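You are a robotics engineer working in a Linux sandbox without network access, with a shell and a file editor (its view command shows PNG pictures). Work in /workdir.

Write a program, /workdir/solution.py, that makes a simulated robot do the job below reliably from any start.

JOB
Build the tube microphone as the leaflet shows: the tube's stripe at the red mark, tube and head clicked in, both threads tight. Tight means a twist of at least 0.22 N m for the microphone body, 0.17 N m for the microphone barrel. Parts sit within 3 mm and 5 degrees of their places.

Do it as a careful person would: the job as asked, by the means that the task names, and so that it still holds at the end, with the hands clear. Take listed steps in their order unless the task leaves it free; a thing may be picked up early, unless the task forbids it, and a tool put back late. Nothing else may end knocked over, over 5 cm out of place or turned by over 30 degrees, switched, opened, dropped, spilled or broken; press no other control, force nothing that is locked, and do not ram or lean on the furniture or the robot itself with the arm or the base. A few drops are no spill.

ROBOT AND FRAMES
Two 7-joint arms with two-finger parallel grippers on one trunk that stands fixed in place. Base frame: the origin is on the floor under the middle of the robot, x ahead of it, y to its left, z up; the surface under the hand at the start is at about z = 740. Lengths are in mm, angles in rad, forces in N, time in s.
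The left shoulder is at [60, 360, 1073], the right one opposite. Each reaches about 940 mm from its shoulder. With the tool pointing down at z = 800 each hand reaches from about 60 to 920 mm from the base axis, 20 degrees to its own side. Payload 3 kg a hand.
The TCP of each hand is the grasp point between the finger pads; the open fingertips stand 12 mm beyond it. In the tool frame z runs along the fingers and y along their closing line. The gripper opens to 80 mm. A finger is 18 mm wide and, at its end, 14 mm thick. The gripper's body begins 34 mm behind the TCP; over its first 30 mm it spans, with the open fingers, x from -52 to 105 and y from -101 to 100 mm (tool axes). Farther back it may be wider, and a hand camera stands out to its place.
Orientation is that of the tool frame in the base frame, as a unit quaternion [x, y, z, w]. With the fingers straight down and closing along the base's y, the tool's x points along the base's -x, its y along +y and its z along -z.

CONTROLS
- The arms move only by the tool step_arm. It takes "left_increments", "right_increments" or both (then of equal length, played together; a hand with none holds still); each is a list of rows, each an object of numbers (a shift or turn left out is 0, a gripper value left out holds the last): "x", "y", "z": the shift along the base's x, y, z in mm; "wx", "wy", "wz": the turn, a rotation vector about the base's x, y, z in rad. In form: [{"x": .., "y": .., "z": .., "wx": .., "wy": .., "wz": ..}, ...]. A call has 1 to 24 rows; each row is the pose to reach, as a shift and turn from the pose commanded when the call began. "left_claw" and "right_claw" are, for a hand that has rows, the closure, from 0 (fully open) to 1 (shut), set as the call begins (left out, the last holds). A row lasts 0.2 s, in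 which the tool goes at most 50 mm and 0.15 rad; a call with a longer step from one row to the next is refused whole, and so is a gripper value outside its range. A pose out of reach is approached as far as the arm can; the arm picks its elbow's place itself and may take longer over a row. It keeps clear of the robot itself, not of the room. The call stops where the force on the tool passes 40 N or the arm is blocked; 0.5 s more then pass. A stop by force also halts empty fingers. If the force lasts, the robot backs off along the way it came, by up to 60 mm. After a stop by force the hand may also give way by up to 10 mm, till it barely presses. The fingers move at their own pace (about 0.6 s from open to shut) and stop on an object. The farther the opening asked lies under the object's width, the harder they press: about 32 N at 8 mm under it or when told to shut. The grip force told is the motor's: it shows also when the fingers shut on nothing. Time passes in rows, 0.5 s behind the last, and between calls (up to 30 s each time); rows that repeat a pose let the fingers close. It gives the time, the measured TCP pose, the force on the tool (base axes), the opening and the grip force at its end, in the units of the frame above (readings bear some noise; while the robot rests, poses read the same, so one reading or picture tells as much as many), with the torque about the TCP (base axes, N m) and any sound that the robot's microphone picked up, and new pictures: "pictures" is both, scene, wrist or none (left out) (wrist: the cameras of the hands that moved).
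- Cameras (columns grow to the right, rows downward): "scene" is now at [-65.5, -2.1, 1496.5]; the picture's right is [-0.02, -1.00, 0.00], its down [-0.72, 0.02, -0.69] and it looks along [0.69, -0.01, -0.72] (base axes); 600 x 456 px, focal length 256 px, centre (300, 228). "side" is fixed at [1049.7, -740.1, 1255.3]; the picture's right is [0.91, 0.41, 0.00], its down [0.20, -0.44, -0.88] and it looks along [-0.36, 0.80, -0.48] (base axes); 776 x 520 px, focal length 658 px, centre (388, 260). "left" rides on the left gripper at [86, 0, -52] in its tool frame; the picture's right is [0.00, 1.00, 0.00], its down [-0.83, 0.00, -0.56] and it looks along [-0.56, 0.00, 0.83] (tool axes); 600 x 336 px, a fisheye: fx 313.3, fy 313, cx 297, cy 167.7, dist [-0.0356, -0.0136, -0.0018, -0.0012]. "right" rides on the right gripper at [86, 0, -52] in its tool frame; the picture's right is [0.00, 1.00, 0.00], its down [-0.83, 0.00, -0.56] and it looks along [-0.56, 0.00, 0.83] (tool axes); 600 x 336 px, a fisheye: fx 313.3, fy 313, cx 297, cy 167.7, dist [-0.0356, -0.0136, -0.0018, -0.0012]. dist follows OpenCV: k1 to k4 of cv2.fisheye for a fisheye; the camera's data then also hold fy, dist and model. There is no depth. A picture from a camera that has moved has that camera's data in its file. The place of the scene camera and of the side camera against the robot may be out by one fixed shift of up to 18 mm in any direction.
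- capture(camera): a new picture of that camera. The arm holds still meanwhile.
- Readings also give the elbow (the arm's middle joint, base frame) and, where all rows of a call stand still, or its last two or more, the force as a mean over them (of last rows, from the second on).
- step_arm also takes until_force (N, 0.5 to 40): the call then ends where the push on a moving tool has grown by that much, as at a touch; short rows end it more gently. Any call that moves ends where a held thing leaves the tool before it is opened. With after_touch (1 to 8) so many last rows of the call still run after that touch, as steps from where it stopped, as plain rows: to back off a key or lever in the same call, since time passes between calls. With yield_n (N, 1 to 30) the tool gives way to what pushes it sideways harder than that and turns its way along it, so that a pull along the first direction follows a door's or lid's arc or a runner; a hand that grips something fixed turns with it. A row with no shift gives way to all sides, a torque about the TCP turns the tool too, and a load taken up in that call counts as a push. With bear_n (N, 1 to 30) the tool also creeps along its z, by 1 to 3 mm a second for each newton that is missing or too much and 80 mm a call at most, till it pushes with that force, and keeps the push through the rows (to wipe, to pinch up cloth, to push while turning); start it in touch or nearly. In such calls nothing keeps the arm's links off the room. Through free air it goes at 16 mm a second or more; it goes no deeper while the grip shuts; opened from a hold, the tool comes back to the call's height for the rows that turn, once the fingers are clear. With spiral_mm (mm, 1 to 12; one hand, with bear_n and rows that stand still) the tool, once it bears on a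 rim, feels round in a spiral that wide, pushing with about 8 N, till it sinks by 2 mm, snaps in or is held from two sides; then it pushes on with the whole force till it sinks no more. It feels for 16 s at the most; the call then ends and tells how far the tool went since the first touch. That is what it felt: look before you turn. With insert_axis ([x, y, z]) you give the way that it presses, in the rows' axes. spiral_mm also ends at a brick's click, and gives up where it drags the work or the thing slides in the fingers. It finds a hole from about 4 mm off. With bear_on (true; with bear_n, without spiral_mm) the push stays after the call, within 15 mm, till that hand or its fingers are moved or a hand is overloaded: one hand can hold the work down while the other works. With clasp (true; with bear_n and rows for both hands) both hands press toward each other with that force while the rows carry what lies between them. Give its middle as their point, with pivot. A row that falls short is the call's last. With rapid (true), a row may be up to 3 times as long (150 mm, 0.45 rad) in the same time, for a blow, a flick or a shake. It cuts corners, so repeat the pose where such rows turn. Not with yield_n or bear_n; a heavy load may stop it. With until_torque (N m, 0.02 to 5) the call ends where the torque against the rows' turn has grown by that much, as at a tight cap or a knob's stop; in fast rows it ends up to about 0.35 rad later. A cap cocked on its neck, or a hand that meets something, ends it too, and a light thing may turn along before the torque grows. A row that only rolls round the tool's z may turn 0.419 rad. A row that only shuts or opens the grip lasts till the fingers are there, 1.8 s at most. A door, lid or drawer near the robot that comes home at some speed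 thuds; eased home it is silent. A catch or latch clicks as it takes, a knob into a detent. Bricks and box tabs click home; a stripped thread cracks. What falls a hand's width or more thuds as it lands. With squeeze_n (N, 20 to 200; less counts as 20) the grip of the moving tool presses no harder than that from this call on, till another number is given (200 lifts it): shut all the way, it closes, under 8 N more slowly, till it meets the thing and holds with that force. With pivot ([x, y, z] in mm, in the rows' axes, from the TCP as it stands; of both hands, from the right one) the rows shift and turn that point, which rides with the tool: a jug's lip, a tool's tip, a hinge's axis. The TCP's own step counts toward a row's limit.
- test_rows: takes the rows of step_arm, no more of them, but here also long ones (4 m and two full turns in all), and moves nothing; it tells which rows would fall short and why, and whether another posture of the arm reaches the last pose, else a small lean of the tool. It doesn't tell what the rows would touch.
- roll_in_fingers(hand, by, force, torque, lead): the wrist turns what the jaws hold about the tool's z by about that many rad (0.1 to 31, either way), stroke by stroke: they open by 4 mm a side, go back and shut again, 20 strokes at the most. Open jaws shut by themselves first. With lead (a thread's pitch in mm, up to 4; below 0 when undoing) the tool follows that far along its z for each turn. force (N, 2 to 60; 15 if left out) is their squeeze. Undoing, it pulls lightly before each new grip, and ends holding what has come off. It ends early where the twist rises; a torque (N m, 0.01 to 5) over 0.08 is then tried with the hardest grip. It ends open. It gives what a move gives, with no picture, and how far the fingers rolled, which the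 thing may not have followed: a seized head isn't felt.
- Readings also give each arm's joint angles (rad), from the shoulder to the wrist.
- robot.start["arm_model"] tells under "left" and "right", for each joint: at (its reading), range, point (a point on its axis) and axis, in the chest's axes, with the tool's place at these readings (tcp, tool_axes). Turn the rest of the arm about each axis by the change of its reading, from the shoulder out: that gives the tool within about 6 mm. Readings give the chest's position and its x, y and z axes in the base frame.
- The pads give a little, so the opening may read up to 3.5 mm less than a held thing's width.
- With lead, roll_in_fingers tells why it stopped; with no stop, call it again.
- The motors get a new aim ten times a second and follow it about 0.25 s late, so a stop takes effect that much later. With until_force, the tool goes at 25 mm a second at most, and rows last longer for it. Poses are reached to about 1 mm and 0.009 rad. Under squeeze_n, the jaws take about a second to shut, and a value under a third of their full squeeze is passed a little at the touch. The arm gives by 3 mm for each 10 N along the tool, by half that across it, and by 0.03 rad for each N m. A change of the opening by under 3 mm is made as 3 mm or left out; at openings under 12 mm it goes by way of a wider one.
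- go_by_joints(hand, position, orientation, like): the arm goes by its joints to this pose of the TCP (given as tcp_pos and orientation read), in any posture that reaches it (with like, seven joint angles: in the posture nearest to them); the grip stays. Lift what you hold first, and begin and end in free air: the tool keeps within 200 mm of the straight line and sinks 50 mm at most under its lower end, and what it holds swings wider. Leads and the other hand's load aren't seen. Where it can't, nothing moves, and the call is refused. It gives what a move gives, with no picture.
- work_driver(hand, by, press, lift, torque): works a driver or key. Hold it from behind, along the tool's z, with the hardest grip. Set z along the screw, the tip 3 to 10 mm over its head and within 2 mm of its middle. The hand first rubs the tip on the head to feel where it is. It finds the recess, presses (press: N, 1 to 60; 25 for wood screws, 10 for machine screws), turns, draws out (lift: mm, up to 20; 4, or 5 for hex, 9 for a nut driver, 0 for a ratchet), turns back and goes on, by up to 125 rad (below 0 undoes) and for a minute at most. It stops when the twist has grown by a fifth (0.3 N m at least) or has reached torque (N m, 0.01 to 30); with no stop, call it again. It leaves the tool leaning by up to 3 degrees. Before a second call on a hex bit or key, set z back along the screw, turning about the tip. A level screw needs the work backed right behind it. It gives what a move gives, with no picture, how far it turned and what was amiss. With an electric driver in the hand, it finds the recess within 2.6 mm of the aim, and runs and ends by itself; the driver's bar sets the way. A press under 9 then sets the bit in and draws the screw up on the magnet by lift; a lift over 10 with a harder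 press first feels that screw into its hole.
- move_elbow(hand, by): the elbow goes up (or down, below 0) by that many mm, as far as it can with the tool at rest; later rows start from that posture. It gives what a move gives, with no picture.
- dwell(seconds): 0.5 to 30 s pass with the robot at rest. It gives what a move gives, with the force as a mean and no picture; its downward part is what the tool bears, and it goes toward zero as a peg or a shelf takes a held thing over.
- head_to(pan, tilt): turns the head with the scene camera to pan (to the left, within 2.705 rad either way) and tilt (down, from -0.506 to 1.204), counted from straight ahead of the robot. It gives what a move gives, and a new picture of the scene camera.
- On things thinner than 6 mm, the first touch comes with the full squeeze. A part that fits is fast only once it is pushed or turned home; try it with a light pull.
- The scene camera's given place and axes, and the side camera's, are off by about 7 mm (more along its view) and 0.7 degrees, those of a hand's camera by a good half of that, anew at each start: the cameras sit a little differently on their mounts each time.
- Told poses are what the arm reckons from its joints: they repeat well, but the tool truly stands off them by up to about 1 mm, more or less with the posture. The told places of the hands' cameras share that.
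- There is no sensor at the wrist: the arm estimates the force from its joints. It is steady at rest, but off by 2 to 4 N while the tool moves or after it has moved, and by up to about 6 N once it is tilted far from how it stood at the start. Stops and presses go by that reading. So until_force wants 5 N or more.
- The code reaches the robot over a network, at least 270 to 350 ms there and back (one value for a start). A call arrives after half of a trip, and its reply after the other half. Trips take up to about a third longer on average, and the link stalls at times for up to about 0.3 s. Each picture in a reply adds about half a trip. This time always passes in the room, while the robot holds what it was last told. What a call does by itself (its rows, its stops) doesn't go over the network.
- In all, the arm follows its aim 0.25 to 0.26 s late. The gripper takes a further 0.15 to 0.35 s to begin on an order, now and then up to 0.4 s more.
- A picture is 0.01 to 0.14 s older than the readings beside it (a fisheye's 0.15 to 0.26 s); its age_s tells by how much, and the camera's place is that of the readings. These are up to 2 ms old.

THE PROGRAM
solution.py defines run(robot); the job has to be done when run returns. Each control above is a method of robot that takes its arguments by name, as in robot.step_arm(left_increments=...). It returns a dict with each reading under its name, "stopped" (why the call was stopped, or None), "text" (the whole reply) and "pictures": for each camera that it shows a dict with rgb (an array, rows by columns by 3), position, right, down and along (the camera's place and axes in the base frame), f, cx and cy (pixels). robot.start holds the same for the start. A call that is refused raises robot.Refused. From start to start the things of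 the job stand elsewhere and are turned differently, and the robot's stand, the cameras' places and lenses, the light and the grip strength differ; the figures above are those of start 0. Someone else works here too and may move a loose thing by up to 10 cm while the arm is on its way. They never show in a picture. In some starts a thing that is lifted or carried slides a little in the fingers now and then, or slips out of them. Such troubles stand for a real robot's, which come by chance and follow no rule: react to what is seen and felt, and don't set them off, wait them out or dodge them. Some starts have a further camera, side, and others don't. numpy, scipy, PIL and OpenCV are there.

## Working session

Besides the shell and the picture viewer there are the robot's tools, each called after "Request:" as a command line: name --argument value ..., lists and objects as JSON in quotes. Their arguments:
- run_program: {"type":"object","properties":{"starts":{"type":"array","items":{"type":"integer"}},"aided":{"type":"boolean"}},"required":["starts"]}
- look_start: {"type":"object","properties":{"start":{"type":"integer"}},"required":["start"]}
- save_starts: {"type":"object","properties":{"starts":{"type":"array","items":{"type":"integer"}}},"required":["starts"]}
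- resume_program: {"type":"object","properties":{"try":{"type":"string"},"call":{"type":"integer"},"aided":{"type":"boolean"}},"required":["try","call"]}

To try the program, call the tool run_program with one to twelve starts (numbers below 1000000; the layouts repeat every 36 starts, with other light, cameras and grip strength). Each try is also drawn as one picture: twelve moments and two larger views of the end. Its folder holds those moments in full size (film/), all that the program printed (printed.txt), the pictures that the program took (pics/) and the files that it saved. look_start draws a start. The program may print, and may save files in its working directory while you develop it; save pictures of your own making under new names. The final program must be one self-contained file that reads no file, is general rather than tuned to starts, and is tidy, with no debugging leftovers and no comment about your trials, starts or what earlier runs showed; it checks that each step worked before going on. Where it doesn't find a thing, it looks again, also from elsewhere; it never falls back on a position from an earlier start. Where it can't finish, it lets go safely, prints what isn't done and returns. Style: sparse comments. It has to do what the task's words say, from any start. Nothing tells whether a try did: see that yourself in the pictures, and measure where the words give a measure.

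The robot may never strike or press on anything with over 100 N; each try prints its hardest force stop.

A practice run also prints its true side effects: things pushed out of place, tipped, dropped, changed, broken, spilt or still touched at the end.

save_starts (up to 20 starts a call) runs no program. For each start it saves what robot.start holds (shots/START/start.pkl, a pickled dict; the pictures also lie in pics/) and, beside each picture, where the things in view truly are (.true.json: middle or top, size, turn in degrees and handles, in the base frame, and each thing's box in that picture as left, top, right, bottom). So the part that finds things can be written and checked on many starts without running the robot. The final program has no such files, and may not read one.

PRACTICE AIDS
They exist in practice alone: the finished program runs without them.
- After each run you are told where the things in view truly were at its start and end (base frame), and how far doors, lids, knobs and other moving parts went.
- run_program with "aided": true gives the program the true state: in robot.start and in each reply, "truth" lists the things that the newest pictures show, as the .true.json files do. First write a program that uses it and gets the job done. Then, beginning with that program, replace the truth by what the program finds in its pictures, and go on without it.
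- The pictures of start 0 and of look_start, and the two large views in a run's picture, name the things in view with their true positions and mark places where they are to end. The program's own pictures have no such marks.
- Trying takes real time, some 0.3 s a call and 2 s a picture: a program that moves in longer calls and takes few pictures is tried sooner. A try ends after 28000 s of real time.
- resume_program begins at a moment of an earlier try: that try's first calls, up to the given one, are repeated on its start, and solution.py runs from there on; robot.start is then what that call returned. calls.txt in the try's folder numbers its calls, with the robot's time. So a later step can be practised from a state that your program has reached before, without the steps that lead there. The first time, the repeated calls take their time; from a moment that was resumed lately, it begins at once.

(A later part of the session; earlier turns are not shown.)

```bash
cd /workdir/dev; cat e_find.py f_arm.py g_rig.py
```

```text
# ---------------------------------------------------------------- finding things by their colours

# Middle and spread of brightness, redness and blueness, as logarithms against the lit mat.
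COLOURS = {
    "mat": ((-0.2, 0.0, 0.02), (0.6, 0.07, 0.08)),
    "black": ((-0.7, 0.22, 0.06), (0.45, 0.08, 0.09)),
    "steel": ((-0.1, 0.2, 0.14), (0.75, 0.11, 0.12)),
    "white": ((0.35, 0.24, 0.2), (0.45, 0.09, 0.13)),
    "brass": ((-0.2, 0.33, -0.25), (0.6, 0.14, 0.2)),
    "brown": ((-0.5, 0.47, -0.02), (0.5, 0.15, 0.1)),
    "red": ((-0.4, 1.0, -0.02), (0.7, 0.33, 0.2)),
    "wood": ((0.1, 0.38, -0.07), (0.45, 0.09, 0.09)),
}
TONES = np.array([[1 / 3, 1, 0.073], [1 / 3, -1, -0.927], [1 / 3, 0, 1.073]], np.float32)
CELL = 4.0


def mat_colour(views):
    logs = np.concatenate([view.logs.reshape(-1, 3) for view in views])
    green = logs @ (-1, 2, -1)
    return np.median(logs[green > np.percentile(green, 70)], axis=0)


def likeness(view, colour):
    middle, spread = np.array(COLOURS[colour], np.float32)
    misfit = ((((view.logs - view.cast) @ TONES - middle) / spread) ** 2).sum(-1)
    return 1 / (1 + (misfit / 2.2) ** 2)


def light_at(view, place):
    """The mat's colour in the light around this place."""
    tones = (sample(view.logs, view.project(circle(45, TABLE, 2)[0] + (*place[:2], 0))) - view.cast) @ TONES
    green = np.linalg.norm(tones[:, 1:], axis=1) < 0.12
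    return view.cast + (min(np.median(tones[green, 0]) + 0.2, 0) if green.sum() > 10 else 0)


def uncovered(view, things):
    """A picture that is 1 where neither the things nor the hand are seen."""
    mask = view.within(np.indices(view.size).T).astype(np.float32).copy()
    for T, shape in [*things, *view.blockers]:
        for solid in shape.solids:
            points = put(inv(view.T) @ T, solid.outline(put(inv(T), view.eye), 6)[0])
            points = points[points[:, 2] > 5]
            if len(points) > 2:
                cv2.fillConvexPoly(mask, cv2.convexHull(view.pixels(points).round().astype(np.int32)), 0)
    return mask


def stencil(name, rest):
    """Points by colour on the top of a resting thing, and on the mat around it."""
    step = EXTENT[name] / 22
    span = np.arange(-26, 27) * step
    ys = span[span < -20] if name == "leaflet" else span  # the leaflet hides what is behind it
    grid = np.stack(np.meshgrid(span, ys, np.arange(rest[2, 3] + EXTENT[name], 0, -step / 2), indexing="ij"), -1)
    distances = np.array([solid.distance(put(inv(rest), grid)) for solid in SHAPES[name].solids])
    inside = distances.min(0) < step / 4
    covered = inside.any(2).astype(np.uint8)
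    i, j = np.nonzero(covered)
    k = inside.argmax(2)[i, j]
    colours = np.array([getattr(solid, "colour", "") for solid in SHAPES[name].solids])[distances[:, i, j, k].argmin(0)]
    marks = {colour: grid[i, j, k][colours == colour] for colour in sorted(set(colours) - {""})}
    away = cv2.distanceTransform(1 - covered, cv2.DIST_L2, 5) * step
    marks["mat"] = grid[:, :, -1][abs(away - 6 - step) <= step / 2]
    random = np.random.default_rng(0)
    return {colour: random.permutation(points)[:40] for colour, points in marks.items()}


class Search:
    """Looks for one thing in some views, leaving out what the others cover."""

    def __init__(self, name, views, others):
        self.name, self.views, self.others = name, views, others
        self.masks, self.pictures = [uncovered(view, others) for view in views], {}

    def presence(self, colour, points):
        if colour not in self.pictures:
            self.pictures[colour] = [np.dstack([likeness(view, colour) * mask, mask])
                                     for view, mask in zip(self.views, self.masks)]
        total = sum(sample(picture, view.project(points)) for view, picture in zip(self.views, self.pictures[colour]))
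        return (total[..., 0] + (0.12 if colour == "mat" else 0.01)) / (total[..., 1] + 0.2)

    def match(self, T):
        """How well the colours agree with the thing resting at this pose."""
        base = shift(*T[:2, 3], TABLE)
        marks = {colour: put(base, points) for colour, points in stencil(self.name, inv(base) @ T).items()}
        if len(self.views) == 1:
            marks = {colour: points[seen(points + 2 * Z, self.views[0].eye, [(T, SHAPES[self.name])])]
                     for colour, points in marks.items()}
        shares = [self.presence(colour, points).mean() for colour, points in marks.items() if len(points)]
        return np.prod(shares) ** (1 / len(shares))

    def guesses(self, rest, low, high):
        margin = int(1.25 * EXTENT[self.name] / CELL) + 1
        xs, ys = (np.arange(a - margin * CELL, b + margin * CELL, CELL) for a, b in zip(low, high))
        ground = np.stack(np.meshgrid(xs, ys, [TABLE], indexing="ij"), -1)[:, :, 0]
        nx, ny, storey = len(xs) - 2 * margin, len(ys) - 2 * margin, max(6, EXTENT[self.name] / 14)
        headings = np.linspace(0, 2 * np.pi, 1 if self.name in ROUND and abs(rest[2, 2]) > 0.99 else 48, endpoint=False)
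        marks, scores = stencil(self.name, rest), np.ones((len(headings), nx, ny), np.float32)
        for colour, points in marks.items():
            levels = np.round(points[:, 2] / storey)
            layers = {level: self.presence(colour, ground + level * storey * Z) for level in set(levels)}
            for score, heading in zip(scores, headings):
                cells = np.round(put(spin(Z, heading), points)[:, :2] / CELL).astype(int).clip(-margin, margin) + margin
                score *= sum(layers[level][i:i + nx, j:j + ny] for (i, j), level in zip(cells, levels)) / len(points)
        for _ in range(4):
            k, i, j = np.unravel_index(scores.argmax(), scores.shape)
            place = shift(xs[i + margin], ys[j + margin], TABLE)
            yield scores[k, i, j] ** (1 / len(marks)), place @ spin(Z, headings[k]) @ rest
            scores[abs(wrap(headings - headings[k])) < 0.7, max(i - 7, 0):i + 8, max(j - 7, 0):j + 8] = 0

    def pivot(self, T):
        return pose(put(T, MIDDLE.get(self.name, 0) * Z), turn(Z * bearing(T[:, 2])))

    def swung(self, T, count):
        swings = np.linspace(0, 2 * np.pi, count if abs(T[2, 2]) < 0.99 else 1, endpoint=False)
        return [self.pivot(T) @ spin(Z, swing) @ inv(self.pivot(T)) @ T for swing in swings]

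    def settle(self, T):
        """The pose near T that fits the edges, and its quality."""
        freedom = (0.01, 1e-4, 1e-4) if abs(T[2, 2]) > 0.99 else WOBBLE.get(self.name, (0.7, 1e-4, 0.01))
        T, share = fit(SHAPES[self.name], T, self.views, (4, 4, *freedom, 0.15), self.pivot(T), self.others)
        match = self.match(T) * (self.name != "head" or T[2, 2] < 0.5)  # else its stem would be in the table
        return T, np.sqrt(match * share * (share if len(self.views) == 1 else match))  # close up, edges tell more

    def best(self, low=(280, -680), high=(1020, 680)):
        guesses = sorted((guess for rest in RESTS[self.name] for guess in self.guesses(rest, low, high)),
                         key=lambda guess: -guess[0])
        results = [self.settle(T) for score, T in guesses[:6] if score > 0.75 * guesses[0][0]]
        for count in (12, 2):
            results += [self.settle(T) for T in self.swung(max(results, key=second)[0], count)]
        T, quality = max(results, key=second)
        if self.name == "foot":  # only the edges of its small fittings tell one end from the other
            T = max(T @ ENDS, key=lambda T: fit(FITTINGS, T, self.views, (1, 1, 0.01, 1e-4, 1e-4, 0.01), others=self.others)[1])
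        if self.name == "shield":  # the hoop tells nothing of which way the stem lies
            stems = [fit(STEM, T, self.views, (3, 3, 3, 1e-4, 0.07, 0.12), self.pivot(T), self.others) for T in self.swung(T, 24)]
            return self.settle(max(stems, key=second)[0])
        return T, quality


# ---------------------------------------------------------------- the cameras' mounts

def pads(opening):
    corners = np.array([(9, 2, 9), (9, 9.4, 9.1), (9, 9.5, -5.2), (-9, 8.9, -5.7), (-9, 0.5, -5.7), (-9, 0.5, 0.8)])
    corners[:, 1] += opening / 2
    return Group(Drawing([corners, corners * (1, -1, 1)]))


def rough_mount(views):
    """The shift of a hand's camera that lays the outline of the dark finger pads on the pictures."""
    points, tangents = pads(views[0].opening).outline(None, 1.5)
    shifts = np.stack(np.meshgrid(*[np.arange(-12, 12.1, 0.75)] * 3), -1).reshape(-1, 1, 3)
    ahead, along = (views[0].pixels(put(inv(CAMERA), p)) for p in (points, points + 0.1 * tangents))
    inward = unit(along - ahead) @ [[0, 1], [-1, 0]] * np.sign(points[:, 1:2])
    uv = views[0].pixels(put(inv(CAMERA), points) - shifts)
    grey = np.mean([view.logs.mean(-1) for view in views], axis=0)
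    steps = sample(grey, uv - 2 * inward) - sample(grey, uv + 2 * inward)
    return pose(shifts[np.clip(steps, -0.3, 0.6).mean(1).argmax(), 0])


def find_mount(views, things=()):
    """Sets the mount of a hand's camera from its open pads, and from upright things given as (pose, shape)."""
    bare = [View(view.picture, rough_mount(views) if not things else view.mount) for view in views[:2]]
    sightings = [[pads(view.opening), view.tool, [0.01] * 3 + [1e-4] * 3, [same]] for view, same in zip(views, bare)]
    sightings += [[shape, T, (5, 5, 0.01, 1e-4, 1e-4, 0.1), views] for T, shape in things]
    mount = calibrate(sightings, (5, 4, 3, 2, 2))
    for view in views:
        view.mount = mount
    return mount

# ---------------------------------------------------------------- the arms

LINKS = np.array([(0, 0, 0), (0, 0, 0), (0, 0, 316), (82.5, 0, 0), (-82.5, 0, 384), (0, 0, 0), (-88, 0, 107)])
CAMERA = pose((86.3, 0, -51.3), turn(Y * -0.597) @ turn(Z * np.pi / 2))
DOWN = spin(Y, np.pi)
STRETCH = 0.55  # the elbow is straight a little under this angle

# Balls (link, x, y, z, radius) that cover the right arm with room to spare; the left one is its mirror image.
ARM_BALLS = np.array([
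    (2, 0, 0, -150, 80), (2, 30, 0, -50, 85), (3, 0, 35, 0, 78), (3, 0, -35, 0, 78), (3, -82, 0, 85, 78),
    (4, 0, 0, -230, 74), (4, 0, 45, -170, 68), (4, 0, 80, -115, 55), (4, 0, 80, -60, 58), (4, 0, 75, 0, 68),
    (5, 0, 0, 0, 64), (5, -44, 0, 0, 60), (5, -88, 0, -45, 56), (5, -88, 0, 0, 56), (5, -88, 0, 45, 55),
    (6, 0, 0, -28, 54), (6, 0, 62, -26, 40), (6, 0, -62, -26, 40)])


def lattice(xs, ys, zs, radius):
    return np.array([(x, y, z, radius) for x in xs for y in ys for z in zs], float)


PALM_BALLS = np.vstack([
    lattice((-20, 0, 20), np.linspace(-94, 94, 11), (-42,), 9),
    lattice((-14, 14), np.linspace(-86, 86, 7), (-64, -88), 19),
    lattice((-47,), (-13, 13), (-41, -67), 6),
    lattice((80, 96), (-9, 9), (-52, -72), 10), lattice((55,), (0,), (-80,), 12)])
OUTER_BALLS = np.vstack([lattice((0,), np.linspace(-80, 80, 5), (-66,), 32), [(88, 0, -64, 24), (-32, 0, -56, 22)]])
FINGER = np.vstack([lattice((-6, 6), (3, 11), (9, -3), 3), lattice((-4, 4), (14,), (-15,), 7),
                    lattice((-4, 4), (19,), (-27,), 8)])


def hand_balls(opening):
    finger = FINGER + (0, opening / 2, 0, 0)
    return np.vstack([PALM_BALLS, finger, finger * (1, -1, 1, 1)])


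def hand_solid(opening):
    half = opening / 2
    fingers = [Box((-11, 11), sorted((s * (half - 1), s * (half + thick))), zs)
               for s in (-1, 1) for thick, zs in ((16, (-12, 14)), (28, (-36, -10)))]
    return Group(Box((-30, 30), (-102, 102), (-100, -34)), *fingers)


class Arm:
    """Kinematics, for many postures at once."""

    def __init__(self, name, start):
        model = start["arm_model"][name]
        self.name, self.side = name, 1 if name == "left" else -1
        self.shoulder = np.add(start["chest position"], model["point"][0])
        self.low, self.high = np.array(model["range"]).T
        self.low[3], self.middle = STRETCH, (self.low[6] + self.high[6]) / 2
        self.axes = np.array([-self.side * Z, Y] * 3 + [-self.side * Z])

    def frames(self, Q):
        """The frames of the seven links and of the tool."""
        Q = np.reshape(Q, (-1, 7))
        steps = np.tile(np.eye(4), (len(Q), 8, 1, 1))
        steps[:, :7, :3, :3] = turn((Q[..., None] * self.axes).reshape(-1, 3)).reshape(-1, 7, 3, 3)
        steps[:, :, :3, 3] = np.vstack([self.shoulder, LINKS[1:], 100 * Z])
        for k in range(1, 8):
            steps[:, k] = steps[:, k - 1] @ steps[:, k]
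        return steps

    def tool(self, q):
        return self.frames(q)[0, 7]

    def solve(self, goals, Q, rounds):
        """Moves the postures to the goals by least joint motion, as the robot does. Also tells which got there."""
        Q = np.array(Q, float).reshape(-1, 7)
        goals = np.broadcast_to(goals, (len(Q), 4, 4))
        todo = np.arange(len(Q))
        for _ in range(rounds + 1):
            F = self.frames(Q[todo])
            tip = F[:, 7, :3, 3]
            error = np.c_[(goals[todo, :3, 3] - tip) / 300, rotvec(goals[todo, :3, :3] @ F[:, 7, :3, :3].mT)]
            off = np.linalg.norm(error, axis=1) > 1e-3
            todo, F, tip, error = todo[off], F[off], tip[off], error[off]
            if not len(todo):
                break
            axes = np.einsum("nkij,kj->nki", F[:, :7, :3, :3], self.axes)
            JT = np.concatenate([np.cross(axes, tip[:, None] - F[:, :7, :3, 3]) / 300, axes], 2)
            step = (JT @ np.linalg.solve(JT.mT @ JT + 3e-4 * np.eye(6), error[..., None]))[..., 0]
            Q[todo] += step / np.maximum(1, abs(step).max(1, keepdims=True) / 0.5)
            Q[:, :6] = np.clip(Q[:, :6], self.low[:6], self.high[:6])
        reached = np.ones(len(Q), bool)
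        reached[todo] = False
        return Q, reached

    def postures(self, goals):
        """Postures with the elbow up, out and in that reach the goals, and the goal that each reaches."""
        swings = np.array([0.0, 0.6, 1.1, 1.5, -0.5, -0.9])
        offset = goals[:, :3, 3] - 207 * goals[:, :3, 2] - self.shoulder
        near = np.flatnonzero(np.linalg.norm(offset, axis=1) < 810)
        index, swing = np.repeat(near, len(swings)), np.tile(swings, len(near))
        if not len(index):
            return np.zeros((0, 7)), index
        Q = np.tile([0, 0.4, 0, 2.0, 0, 0.9, 0], (len(index), 1))
        Q[:, 0] = -self.side * bearing(offset[index].T) - 0.75 * swing
        Q[:, 1:6] += np.c_[0.6 * swing ** 2, swing, 0 * swing, -swing, 0.3 * swing ** 2]
        twist = self.frames(Q)[:, 7, :3, :3].mT @ goals[index, :3, :3]
        Q[:, 6] = -self.side * np.arctan2(twist[:, 1, 0] - twist[:, 0, 1], twist[:, 0, 0] + twist[:, 1, 1])
        Q, reached = self.solve(goals[index], Q, 20)
        Q[:, 6] = self.middle + wrap(Q[:, 6] - self.middle)
        return Q[reached], index[reached]

    def ease(self, Q):
        return np.minimum(Q - self.low, self.high - Q).min(-1)

    def balls(self, Q, in_hand):
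        """Centres and radii of the arm's balls, followed by the ones given in the tool frame."""
        F = self.frames(Q)
        link = F[:, ARM_BALLS[:, 0].astype(int)]
        local = ARM_BALLS[:, 1:4] * (1, -self.side, 1)
        arm = np.einsum("nkij,kj->nki", link[..., :3, :3], local) + link[..., :3, 3]
        hand = in_hand[:, :3] @ F[:, 7, :3, :3].mT + F[:, 7, None, :3, 3]
        return np.concatenate([arm, hand], 1), np.r_[ARM_BALLS[:, 4], in_hand[:, 3]]


# ---------------------------------------------------------------- planning and moving

TRUNK = Box((-300, 150), (-460, 460), (0, 1150))
SELF = (ARM_BALLS[:, 0] == 4) & (ARM_BALLS[:, 3] < -50)
LET_SLIP = "left the tool"  # a move also ends with these words when the part has only stirred in the fingers


class Rig:
    """The robot with what it knows of the table."""

    def __init__(self, robot):
        self.robot, self.reading = robot, dict(robot.start)
        self.arms = {hand: Arm(hand, robot.start) for hand in HANDS}
        self.mounts = {hand: np.eye(4) for hand in HANDS}
        self.bias = {hand: np.zeros(3) for hand in HANDS}
        self.at = {hand: self.told(hand) for hand in HANDS}
        self.casts = dict.fromkeys(HANDS)
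        self.things, self.built, self.fences = {}, ["foot"], []
        self.held = {}  # hand: (part, its pose in the tool frame)
        self.widths, self.snapped = {}, False
        self.caution = 1.0  # share of the usual berth that the arms keep
        self.random, self.whim = np.random.default_rng(0), 0.0  # whim makes a second try differ from the first

    def call(self, control, **arguments):
        try:
            reply = getattr(self.robot, control)(**arguments)
        except self.robot.Refused as refusal:
            raise Refusal(f"{control} was refused: {refusal}") from None
        self.reading.update(reply)
        sounds = re.findall("snap|pop", " ".join(re.findall("heard:.*", reply["text"])))
        self.snapped = sounds[-1] == "snap" if sounds else self.snapped
        return reply

    def told(self, hand):
        axes = Rotation.from_quat(self.reading[f"{hand}_orientation"]).as_matrix()
        return pose(self.reading[f"{hand}_tcp_pos"] + self.bias[hand], axes)

    def joints(self, hand):
        return np.array(self.reading[f"{hand}_joint angles"])

    def opening(self, hand):
        return self.reading[f"{hand}_grip_width"]

    def look(self, hand):
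        view = View(self.call("capture", camera=hand)["pictures"][hand], self.mounts[hand])
        self.at[hand] = view.tool = view.told @ inv(CAMERA)
        self.bias[hand] = view.tool[:3, 3] - self.reading[f"{hand}_tcp_pos"]
        view.hand, view.opening, view.cast = hand, self.opening(hand), self.casts[hand]
        view.blockers = [(view.tool, hand_solid(view.opening))]
        return view

    def clearance(self, hand, Q, opening, load=None, floor=TABLE, skip=(), partner=None):
        """Least distance of the arm, the hand and its load from everything else, for each posture."""
        in_hand = hand_balls(opening)
        n, palm, fingers = np.cumsum([len(ARM_BALLS), len(PALM_BALLS), 2 * len(FINGER)])
        if load:
            name, grip = load
            in_hand = np.vstack([in_hand, np.c_[put(grip, BULK[name][:, :3]), BULK[name][:, 3]]])
        centres, radii = self.arms[hand].balls(Q, in_hand)
        radii[n:palm] += 2
        room = centres[..., 2] - radii - floor
        room[:, palm:] += 1
        room[:, fingers:] += 10
        radii[:n] *= 0.85 + 0.15 * self.caution

        other, things = OTHER[hand], dict(self.things)
        if other in self.held and other not in skip:
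            things[self.held[other][0]] = self.at[other] @ self.held[other][1]
        for name, T in things.items():
            if name not in skip:
                near = np.linalg.norm(centres - T[:3, 3], axis=-1) - radii < EXTENT[name] + 30
                found = SHAPES[name].distance(put(inv(T), centres[near])) - self.caution * SLACK.get(name, 0)
                room[near] = np.minimum(room[near], found - np.broadcast_to(radii, near.shape)[near])
        for box in self.fences:
            room = np.minimum(room, box.distance(centres) - radii)

        if other not in skip:
            others, sizes = self.arms[other].balls(self.joints(other) if partner is None else partner, OUTER_BALLS)
            for centre, size in zip(others[0], sizes):
                if (abs(centre - centres[:, :n]).max(-1) < 330).any():
                    room = np.minimum(room, np.linalg.norm(centres - centre, axis=-1) - radii - size)
        room[:, 9:] = np.minimum(room[:, 9:], TRUNK.distance(centres[:, 9:]) - radii[9:])
        for k in np.flatnonzero(SELF):
            own = np.linalg.norm(centres[:, n:] - centres[:, k, None], axis=-1) - radii[n:] - radii[k]
            room[:, n:] = np.minimum(room[:, n:], own)
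        return room.min(1)

    def plan(self, hand, paths, opening, load=None, from_here=False, **options):
        """Rates straight-line paths of the tool, and gives the best posture to begin each in."""
        arm, paths = self.arms[hand], np.array(paths)
        first, index = arm.postures(paths[:, 0])
        if from_here:
            first, index = np.tile(self.joints(hand), (len(paths), 1)), np.arange(len(paths))
        Q, ease, room = first, np.full(len(first), 0.4), np.full(len(first), 20.0)
        for k in range(paths.shape[1]):
            if len(Q):
                Q, reached = arm.solve(paths[index, k], Q, 8)
                ease = np.minimum(ease, arm.ease(Q))
                keep = reached & (ease > 0.03 + 0.03 * self.caution)
                if keep.any():
                    room[keep] = np.minimum(room[keep], self.clearance(hand, Q[keep], opening, load, **options))
                keep &= room > 0
                first, index, Q, ease, room = (a[keep] for a in (first, index, Q, ease, room))
        merit = (np.sqrt(ease / 0.4) + np.sqrt(room / 20) - 0.1 * abs(first[:, 4])
                 - 0.03 * abs(first - self.joints(hand)).max(1) + self.random.uniform(0, self.whim, len(first)))
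        scores, postures = np.full(len(paths), -np.inf), np.zeros((len(paths), 7))
        order = np.argsort(merit)
        scores[index[order]], postures[index[order]] = merit[order], first[order]
        return scores, postures

    def lifts(self, hand, q, room):
        """Postures higher and higher over q, that keep off things and off the end of the arm's reach."""
        arm, chain = self.arms[hand], [q]
        ways = np.vstack([(0, 0, 50), circle(20, 45, 15)[0], circle(45, 35, 35)[0]])
        while len(chain) < 10 and arm.tool(chain[-1])[2, 3] < 1130:
            Q, reached = arm.solve(np.array([moved(arm.tool(chain[-1]), way) for way in ways]), [chain[-1]] * len(ways), 10)
            least = np.min([room(Q + share * (chain[-1] - Q)) for share in (0, 0.25, 0.5, 0.75)], axis=0)
            good = reached & (arm.ease(Q) > 0.03) & (least > min(room(chain[-1])[0] - 2, 3))
            if not good.any():
                break
            chain.append(Q[np.argmax(np.where(good, np.minimum(room(Q), 22) + 0.2 * ways[:, 2], -np.inf))])
        return chain

    def route(self, hand, goal):
        """Postures that lead to the goal clear of everything, as low as may be."""
        arm = self.arms[hand]
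        room = lambda Q: self.clearance(hand, Q, self.opening(hand), self.held.get(hand), TABLE + 30)
        free = lambda a, b: room(line(a, b, 0.03)).min() > min(room([a, b]).min() - 2, 15)
        ups, downs = (self.lifts(hand, end, room) for end in (self.joints(hand), goal))
        pairs = sorted(np.ndindex(len(ups), len(downs)), key=lambda pair: sum(pair) + max(pair))
        stops = next((ups[:i + 1] + downs[j::-1] for i, j in pairs
                      if room([ups[i], downs[j]]).min() > 8 and free(ups[i], downs[j])), None)
        for _ in range(200 if stops is None else 0):
            via = np.clip((ups[-1] + downs[-1]) / 2 + self.random.normal(0, 0.5, 7), arm.low + 0.1, arm.high - 0.1)
            if room(via)[0] > 20 and free(ups[-1], via) and free(via, downs[-1]):
                stops = [*ups, via, *downs[::-1]]
                break
        if stops is None:
            raise Trouble(f"there is no clear way for the {hand} arm")
        for k in range(len(stops) - 2, 0, -1):
            if between(*np.diff([arm.tool(q)[:3, 3] for q in stops[k - 1:k + 2]], axis=0) + 1e-6) < 0.1 and free(*stops[k - 1:k + 2:2]):
                del stops[k]
        return stops[1:]

    def slack(self, hand):
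        return self.reading[f"{hand}_finger_force"] < 0.5

    def check_grip(self):
        for hand in self.held:
            if self.slack(hand) or self.opening(hand) < self.widths[hand] - 4:
                raise Trouble(f"the {self.held.pop(hand)[0]} has slipped out of the fingers")

    def hop(self, hand, q, splits=2):
        T = self.arms[hand].tool(q)
        try:
            stopped = self.call("go_by_joints", hand=hand, position=T[:3, 3].tolist(), like=q.tolist(),
                                orientation=Rotation.from_matrix(T[:3, :3]).as_quat().tolist())["stopped"]
        except Refusal:
            if not splits:
                return self.glide(hand, T)
            self.hop(hand, (self.joints(hand) + q) / 2, splits - 1)
            return self.hop(hand, q, splits - 1)
        self.at[hand] = self.told(hand)
        self.check_grip()
        if splits and LET_SLIP in str(stopped):
            self.hop(hand, q, splits - 1)
        elif stopped:
            raise Trouble(stopped)

    def swing(self, hand, goal):
        """Moves the joints evenly to a posture."""
        hops = int(np.ceil((abs(goal - self.joints(hand)) / ([0.9] * 6 + [2.5]) - 0.01).max()))
        for q in np.linspace(self.joints(hand), goal, hops + 1)[1:]:
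            self.hop(hand, q)

    def travel(self, hand, goal):
        for stop in self.route(hand, goal):
            self.swing(hand, stop)

    def go(self, hand, paths, costs=0.0, **options):
        """Travels to the beginning of the best of these paths, and tells which it is."""
        scores, postures = self.plan(hand, paths, self.opening(hand), self.held.get(hand), **options)
        best = np.argmax(scores - costs)
        if scores[best] == -np.inf:
            raise Trouble(f"the {hand} arm can't get there")
        self.travel(hand, postures[best])
        return best

    def step(self, hand, goal, speed=120, rest=0, **options):
        """One straight move of the tool. Tells why it was stopped, if it was."""
        for _ in range(3):
            here = self.at[hand]
            way = np.r_[goal[:3, 3] - here[:3, 3], rotvec(goal[:3, :3] @ here[:3, :3].T)]
            count = max(np.linalg.norm(way[:3]) / (0.2 * speed), np.linalg.norm(way[3:]) / 0.12, 1)
            count = min(int(np.ceil(count)), 24 - rest)
            rows = [dict(zip(("x", "y", "z", "wx", "wy", "wz"), (way * min(1, (k + 1) / count)).tolist()))
                    for k in range(count + rest)]
            stopped = self.call("step_arm", **{f"{hand}_increments": rows}, **options)["stopped"]
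            self.at[hand] = self.told(hand) if stopped or "bear_n" in options else goal
            self.check_grip()
            if LET_SLIP not in str(stopped):
                break
        return stopped

    def glide(self, hand, goal, speed=120):
        """Moves the tool in a straight line through free air."""
        for _ in range(3):
            stopped = self.step(hand, goal, speed)
            if stopped:
                raise Trouble(stopped)
            if gap(self.told(hand), goal) < 3:
                return
            self.at[hand] = self.told(hand)
        raise Trouble(f"the {hand} arm fell short")

    def jaws(self, hand, opening, squeeze=200):
        if abs(self.opening(hand) - opening) > 1:
            claw = {f"{hand}_claw": float(np.clip(1 - opening / 80, 0, 1))}
            self.step(hand, self.at[hand], rest=2, squeeze_n=squeeze, **claw)

    def park(self, hand):
        side = self.arms[hand].side
        spot = shift(400, 520 * side, 1130)
        if gap(self.at[hand], spot) > 20:
            self.go(hand, [[spot @ spin(Z, side * yaw) @ DOWN] for yaw in (0.4, -1.2, -2.4)])
```

```bash
cd /workdir/dev; cat h_scout.py j_site.py
```

```text
# ---------------------------------------------------------------- keeping track of the things

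STATIONS = (((430, 340), (430, 40), (730, 40), (730, 340)), ((580, 480), (380, 190), (590, 190), (800, 190)))
YAWS = np.linspace(0, 2 * np.pi, 24, endpoint=False)
LOOSE = ("ring", "barrel", "body", "tube", "head", "washer")
RACKED = shift(-62, 0, 2)
STANDING = (4, 4, 0.1, 0.003, 0.003, 0.02)


def grasp(height, yaw=0.0, lean=0.0):
    """A tool pose in a part's frame. It leans about the closing line; -pi/2 puts the camera by the lower end."""
    return spin(Z, yaw) @ shift(z=height) @ DOWN @ spin(Y, lean)


def backed(T, *distances):
    return [T @ shift(z=-distance) for distance in distances]


def aim(eye, target, right):
    """The tool pose that puts the hand's camera at the eye, looking at the target."""
    z = unit(np.subtract(target, eye))
    x = unit(right - z * (right @ z))
    return pose(eye, np.c_[x, np.cross(z, x), z]) @ inv(CAMERA)


def rolled_like(T, model):
    """The pose turned about its own z to lie nearest to the model."""
    twist = T[:3, :3].T @ model[:3, :3]
    return T @ spin(Z, np.arctan2(twist[1, 0] - twist[0, 1], twist[0, 0] + twist[1, 1]))


class Scout(Rig):
    def known(self, *but):
        return [(T, SHAPES[name]) for name, T in self.things.items() if name not in but]

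    def room(self, points, *but):
        """Distance of the points from the nearest thing."""
        return np.min([shape.distance(put(inv(T), points)) for T, shape in self.known(*but)], axis=0)

    def note(self, name, T, quality, doubt):
        if quality > doubt:
            self.things[name] = T
        return quality > doubt

    def empty_hands(self):
        return [hand for hand in HANDS if hand not in self.held]

    def overview(self, stations):
        """Pictures of the whole table from both hands, taken high above it."""
        views = []
        for hand in self.empty_hands():
            self.park(OTHER[hand])
            for x, y in stations:
                eye = np.array([x, y * self.arms[hand].side, 1160.0])
                near = x < 600
                self.go(hand, [[aim(eye, (x + 90 if near else x - 10, 0.94 * eye[1], TABLE), Y if near else -Y)]])
                views.append(self.look(hand))
            if self.casts[hand] is None:
                own = views[-len(stations):]
                self.casts[hand], self.mounts[hand] = mat_colour(own), find_mount(own)
                for view in own:
                    view.cast = self.casts[hand]
        return views

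    def find(self, names):
        """Finds these things anew, from more places if need be. Gives the pictures."""
        views, last = [], {name: self.things[name] for name in names if name in self.things and name != "shield"}
        for stations, doubt in zip(STATIONS, (0.3, 0.2)):
            views += self.overview(stations)
            self.things = {name: T for name, T in self.things.items() if name not in names}
            for name in last:
                self.note(name, *Search(name, views, self.known()).settle(last[name]), 0.4)
            for name in names:
                if name == "shield" and "rack" in self.things:
                    racked = [fit(SHAPES[name], T, views, STANDING) for T in self.things["rack"] @ ENDS @ RACKED]
                    self.note(name, *max(racked, key=second), doubt + 0.05)
                if name not in self.things:
                    self.note(name, *Search(name, views, self.known()).best(), doubt + 0.1 * (name == "shield"))
            if all(name in self.things for name in names):
                break
        return views

    def study_tube(self):
        """From afar its glass hardly shows, nor so which way it lies."""
        if "tube" in self.things:
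            self.spot("tube", self.peer(put(self.things["tube"], 15 * Z), distance=110))

    def survey(self):
        for hand in HANDS:
            self.jaws(hand, 80)
            self.glide(hand, moved(self.at[hand], max(1110 - self.at[hand][2, 3], 0) * Z))
        views = self.find(("leaflet", "rack", "shield", "foot", *LOOSE))
        for name in ("leaflet", "rack", "foot"):
            if name not in self.things:
                raise Trouble(f"the {name} isn't to be seen")
        upright = [(T, SHAPES[name]) for name, T in self.things.items()
                   if name in ("foot", "rack", "ring", "body", "washer") and T[2, 2] > 0.99]
        for hand in HANDS:
            self.mounts[hand] = find_mount([view for view in views if view.hand == hand], upright)
        self.fence_off(Search("foot", views, self.known()))
        self.study_tube()

    def fence_off(self, search):
        """Keeps the arms out of what lies beyond the sides of the mat."""
        for side in (-1, 1):
            ys = side * np.arange(380, 800, 10)
            ground = np.stack(np.meshgrid(np.arange(450, 900, 15), ys, [TABLE], indexing="ij"), -1)[:, :, 0]
            beyond = ys[np.median(search.presence("mat", ground), axis=0) < 0.2]
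            if len(beyond):
                self.fences.append(Box((200, 1300), sorted((beyond[0] + 10 * side, 1500 * side)), (0, 1010)))

    def peer(self, point, distance=90):
        """A close picture of a point, from the hand that gets there best."""
        slants = [(yaw, lean) for yaw in YAWS[::2] for lean in (0, -0.3, 0.3, -0.6)]
        paths = [backed(shift(*point) @ grasp(0, *slant), distance) for slant in slants]
        costs = np.abs(slants)[:, 1]
        hand = max(self.empty_hands(), key=lambda hand: (self.plan(hand, paths, 80, skip=(OTHER[hand],))[0] - costs).max())
        self.park(OTHER[hand])
        self.go(hand, paths, costs)
        return self.look(hand)

    def sight_work(self, view, others=(), pivot=STUD, doubt=0.35):
        """Moves the foot, and what is built on it, to where the picture shows them."""
        foot, others = self.things["foot"], [*others, *self.known(*self.built)]
        work = Group(*[Placed(inv(foot) @ self.things[name], solid) for name in self.built for solid in SHAPES[name].solids])
        frame = shift(*foot[:2, 3], TABLE) @ spin(Z, bearing(foot[:, 0])) @ pivot
        settle = lambda yaw, *freedom: fit(work, frame @ spin(Z, yaw) @ inv(pivot), [view], freedom, frame, others)
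        T, share = settle(0, 3, 3, 0.3, 1e-4, 1e-4, 0.02)
        if share < 0.55:
            other = max((settle(yaw, 5, 5, 0.3, 1e-4, 1e-4, 0.12) for yaw in np.arange(-2, 3) / 4), key=second)
            T, share = other if other[1] > max(share + 0.1, 0.55) else (T, share)
        if share < doubt:
            raise FootMoved("the foot isn't where it was")
        for name in self.built:
            self.things[name] = T @ inv(foot) @ self.things[name]

    def spot(self, name, view):
        """Looks for a part on the table near its last place. Tells whether it is there."""
        last = self.things[name]
        view.cast = light_at(view, last[:3, 3])
        search = Search(name, [view], self.known(name))
        T, quality = search.settle(last)
        for radius, doubt in ((40, 0.45), (130, 0.3)):
            if quality < doubt:
                other = search.best(last[:2, 3] - radius, last[:2, 3] + radius)
                T, quality = other if other[1] > quality + 0.1 else (T, quality)
        if name == "barrel":  # its two ends look much alike
            other = search.settle(search.swung(T, 2)[-1])
            T, quality = other if other[1] > quality + 0.08 else (T, quality)
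        return self.note(name, T, quality, 0.25)


# ---------------------------------------------------------------- choosing where to build

# What each part sits on, where, and how far above that it enters.
SEATS = {"washer": ("foot", STUD, 25), "body": ("foot", STUD @ shift(z=14), 11), "tube": ("body", shift(z=48), 14),
         "ring": ("tube", shift(z=16), 42), "barrel": ("body", shift(z=26), 80), "head": ("barrel", shift(z=140.4), 10),
         "shield": ("foot", SLOT @ shift(z=-18), 18)}
SOLE = lattice(np.linspace(-85, 85, 9), np.linspace(-55, 55, 6), (8,), 0)[:, :3]
MAT = Box((330, 900), (-380, 380), (0, 2 * TABLE))


def soles(poses):
    return SOLE @ poses[:, :3, :3].mT + poses[:, None, :3, 3]


def foot_grasps(handle, height, width, closing):
    return [Grasp(handle @ grasp(height + 5 * abs(lean), closing + flip, lean), width, 1.5 * abs(lean))
            for flip in (0, np.pi) for lean in (0, -0.25, 0.25, -0.5, 0.5)]


def swivel(x, angle):
    return shift(x) @ spin(Z, angle) @ shift(-x)


# The heavy foot slips unless it is dragged along the fingers' closing line: lengthwise, or sideways, which swivels it.
Drag = namedtuple("Drag", "grasps stride cost")
DRAGS = [*(Drag(foot_grasps(SLOT, -4, 26, 0), swivel(-72, angle), 0.2) for angle in (-0.15, 0.15)),
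         *(Drag(foot_grasps(SLOT, -4, 18, np.pi / 2), shift(length), 0.2) for length in (-18, 18)),
         *(Drag(foot_grasps(STUD, 14, 10, 0), swivel(122, angle), 0.35) for angle in (-0.12, 0.12)),
         Drag(foot_grasps(STUD, 14, 10, np.pi / 2), shift(-18), 0.3)]
Leg = namedtuple("Leg", "drag way")
LIFT = 3  # keeps the foot's edge from digging in


class Planner(Hands):
    def seat(self, name):
        base, offset, _ = SEATS[name]
        return self.things[base] @ offset

    def users(self, name, least=0.5, judge=np.min):
        """The hands that reach the seat of this part well enough, judged over all the ways they may be turned."""
        def rate(hand, base, yaws, heights):
            paths = [[self.things["foot"] @ base @ grasp(height, yaw) for height in heights] for yaw in yaws]
            return self.plan(hand, paths, 80, skip=(OTHER[hand], "foot", name, *LOOSE))[0]

        if name == "shield":
            return [hand for hand in HANDS if rate(hand, SLOT, YAWS[6::12], (260, 195)).max() > least + 0.5]
        return [hand for hand in HANDS if judge(rate(hand, STUD, YAWS[::2], (245, 120, 15))) > least]

    def beyond(self, hand, points):
        return np.clip(np.hypot(*(points - self.arms[hand].shoulder).T[:2]) - 740, 0, 60)

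    def detours(self, foot):
        """How many parts would have to be moved before they can be used, with the foot at this pose."""
        kept, self.things = self.things, {**self.things, "foot": foot}
        users = self.users("body", 1)
        setters = users and self.users("shield", 1)
        if setters:
            shield = self.best_grasp("shield", setters)
            count = int(shield.grasp.width == SIDE_GRIP["shield"][1]) if shield else 3
            for name in SEATS:
                if name in LOOSE and name in kept and not self.best_grasp(name, users):
                    count += 4 if gap(kept[name], foot) < 250 and not self.spare_grasp(name) else 1
                self.things[name] = self.seat(name)
        else:  # of no use, but nearer is a step on the way
            count = 20 + min(self.beyond(hand, (foot @ STUD)[:3, 3]) for hand in HANDS) / 20
        self.things = kept
        return count

    def foot_way(self, start, drag, strides=12):
        """The poses that a drag takes the foot through, as far as it stays on the mat and clear of everything."""
        way = start @ np.array([np.linalg.matrix_power(drag.stride, k) for k in range(strides + 1)])
        room = np.minimum(self.room(soles(way), "foot"), -MAT.distance(soles(way))).min(1)
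        return way[np.logical_and.accumulate(room > min(room[0] - 1, 4 + 10 * self.caution))]

    def foot_legs(self, start):
        ways = [Leg(drag, self.foot_way(start, drag)) for drag in DRAGS]
        return [Leg(drag, way[:end + 1]) for drag, way in ways for end in range(1, len(way))]

    def foot_grasp(self, drag, way):
        options, opening = [], drag.grasps[0].width + PLAY
        paths = [[*backed(way[0] @ g.pose, 80, 0), *way[2::2] @ g.pose, *backed(way[-1] @ g.pose, 0, 60)] for g in drag.grasps]
        for hand in HANDS:
            scores, postures = self.plan(hand, paths, opening, skip=(OTHER[hand], "foot"))
            options += [(Choice(hand, g, opening, q), score - g.cost)
                        for score, g, q in zip(scores, drag.grasps, postures) if score > -np.inf]
        return max(options, key=second)[0] if options else None

    def foot_courses(self):
        """Courses of one or two legs that end at different sites, the likeliest first, each with its cost."""
        firsts = [leg for leg in self.foot_legs(self.things["foot"]) if self.foot_grasp(*leg)]
        courses = [[leg] for leg in firsts] + [[leg, then] for leg in firsts for then in self.foot_legs(leg.way[-1])]
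        if not courses:
            return
        costs = np.array([sum(drag.cost + 0.01 * len(way) for drag, way in course) for course in courses])
        sites = np.array([course[-1].way[-1] for course in courses])
        studs, slots = (sites @ STUD)[:, :3, 3], (sites @ SLOT)[:, :3, 3]
        merit = (np.minimum(self.room(soles(sites), "foot").min(1), 40) + 0.6 * np.minimum(self.room(studs, "foot"), 150)
                 - sum(self.beyond(hand, studs) for hand in HANDS)
                 - self.beyond("left" if self.things["rack"][1, 3] > 0 else "right", slots))
        for thrift in (20, 60, 150) * 12:
            k = np.argmax(merit - thrift * costs)
            apart = np.linalg.norm(sites[:, :3, 3] - sites[k, :3, 3], axis=1) + 40 * (1 - sites[:, :3, 0] @ sites[k, :3, 0])
            if merit[k] > -np.inf and self.foot_grasp(*courses[k][-1]):
                merit[apart < 25] = -np.inf
                yield courses[k], costs[k]
            else:
                merit[apart < 10] = -np.inf

    def foot_course(self):
        """The legs that bring the foot to a better site, if there is one."""
        self.caution = 1.0
        needed = sum(name in self.things and not self.best_grasp(name, HANDS) for name in LOOSE)
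        least, best = self.detours(self.things["foot"]), []
        for caution, enough in ((1.0, needed), (0.5, needed + 3)):
            self.caution = caution
            for course, cost in self.foot_courses() if least > enough else ():
                cost += self.detours(course[-1].way[-1]) if cost + needed < least else np.inf
                if cost < least:
                    least, best = cost, course
        return best

    def drag_foot(self, drag, strides):
        self.caution = 0.3  # less than the course was planned with
        choice = self.foot_grasp(drag, self.foot_way(self.things["foot"], drag, strides))
        if not choice or not self.pick("foot", choice):
            return False
        hand, G = choice.hand, choice.grasp.pose
        self.things["foot"] = self.at[hand] @ inv(G)
        try:
            for T in self.foot_way(self.things["foot"], drag, strides):
                stopped = self.step(hand, moved(T @ G, LIFT * Z), 40)
                self.things["foot"] = moved(self.at[hand], -LIFT * Z) @ inv(G)
                if stopped:
                    raise Trouble(stopped)
        finally:
            self.held.pop(hand, None)
            self.jaws(hand, choice.opening)
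            self.let_go(hand)
        self.sight_work(self.look(hand), pivot=shift(*G[:3, 3]), doubt=0.5)
        return True

    def place_foot(self):
        """Brings the foot to where the hands can build on it."""
        for _ in range(5):
            course = self.foot_course()
            if not course:
                return
            self.empty()
            all(self.drag_foot(drag, len(way) - 1) for drag, way in course)
```

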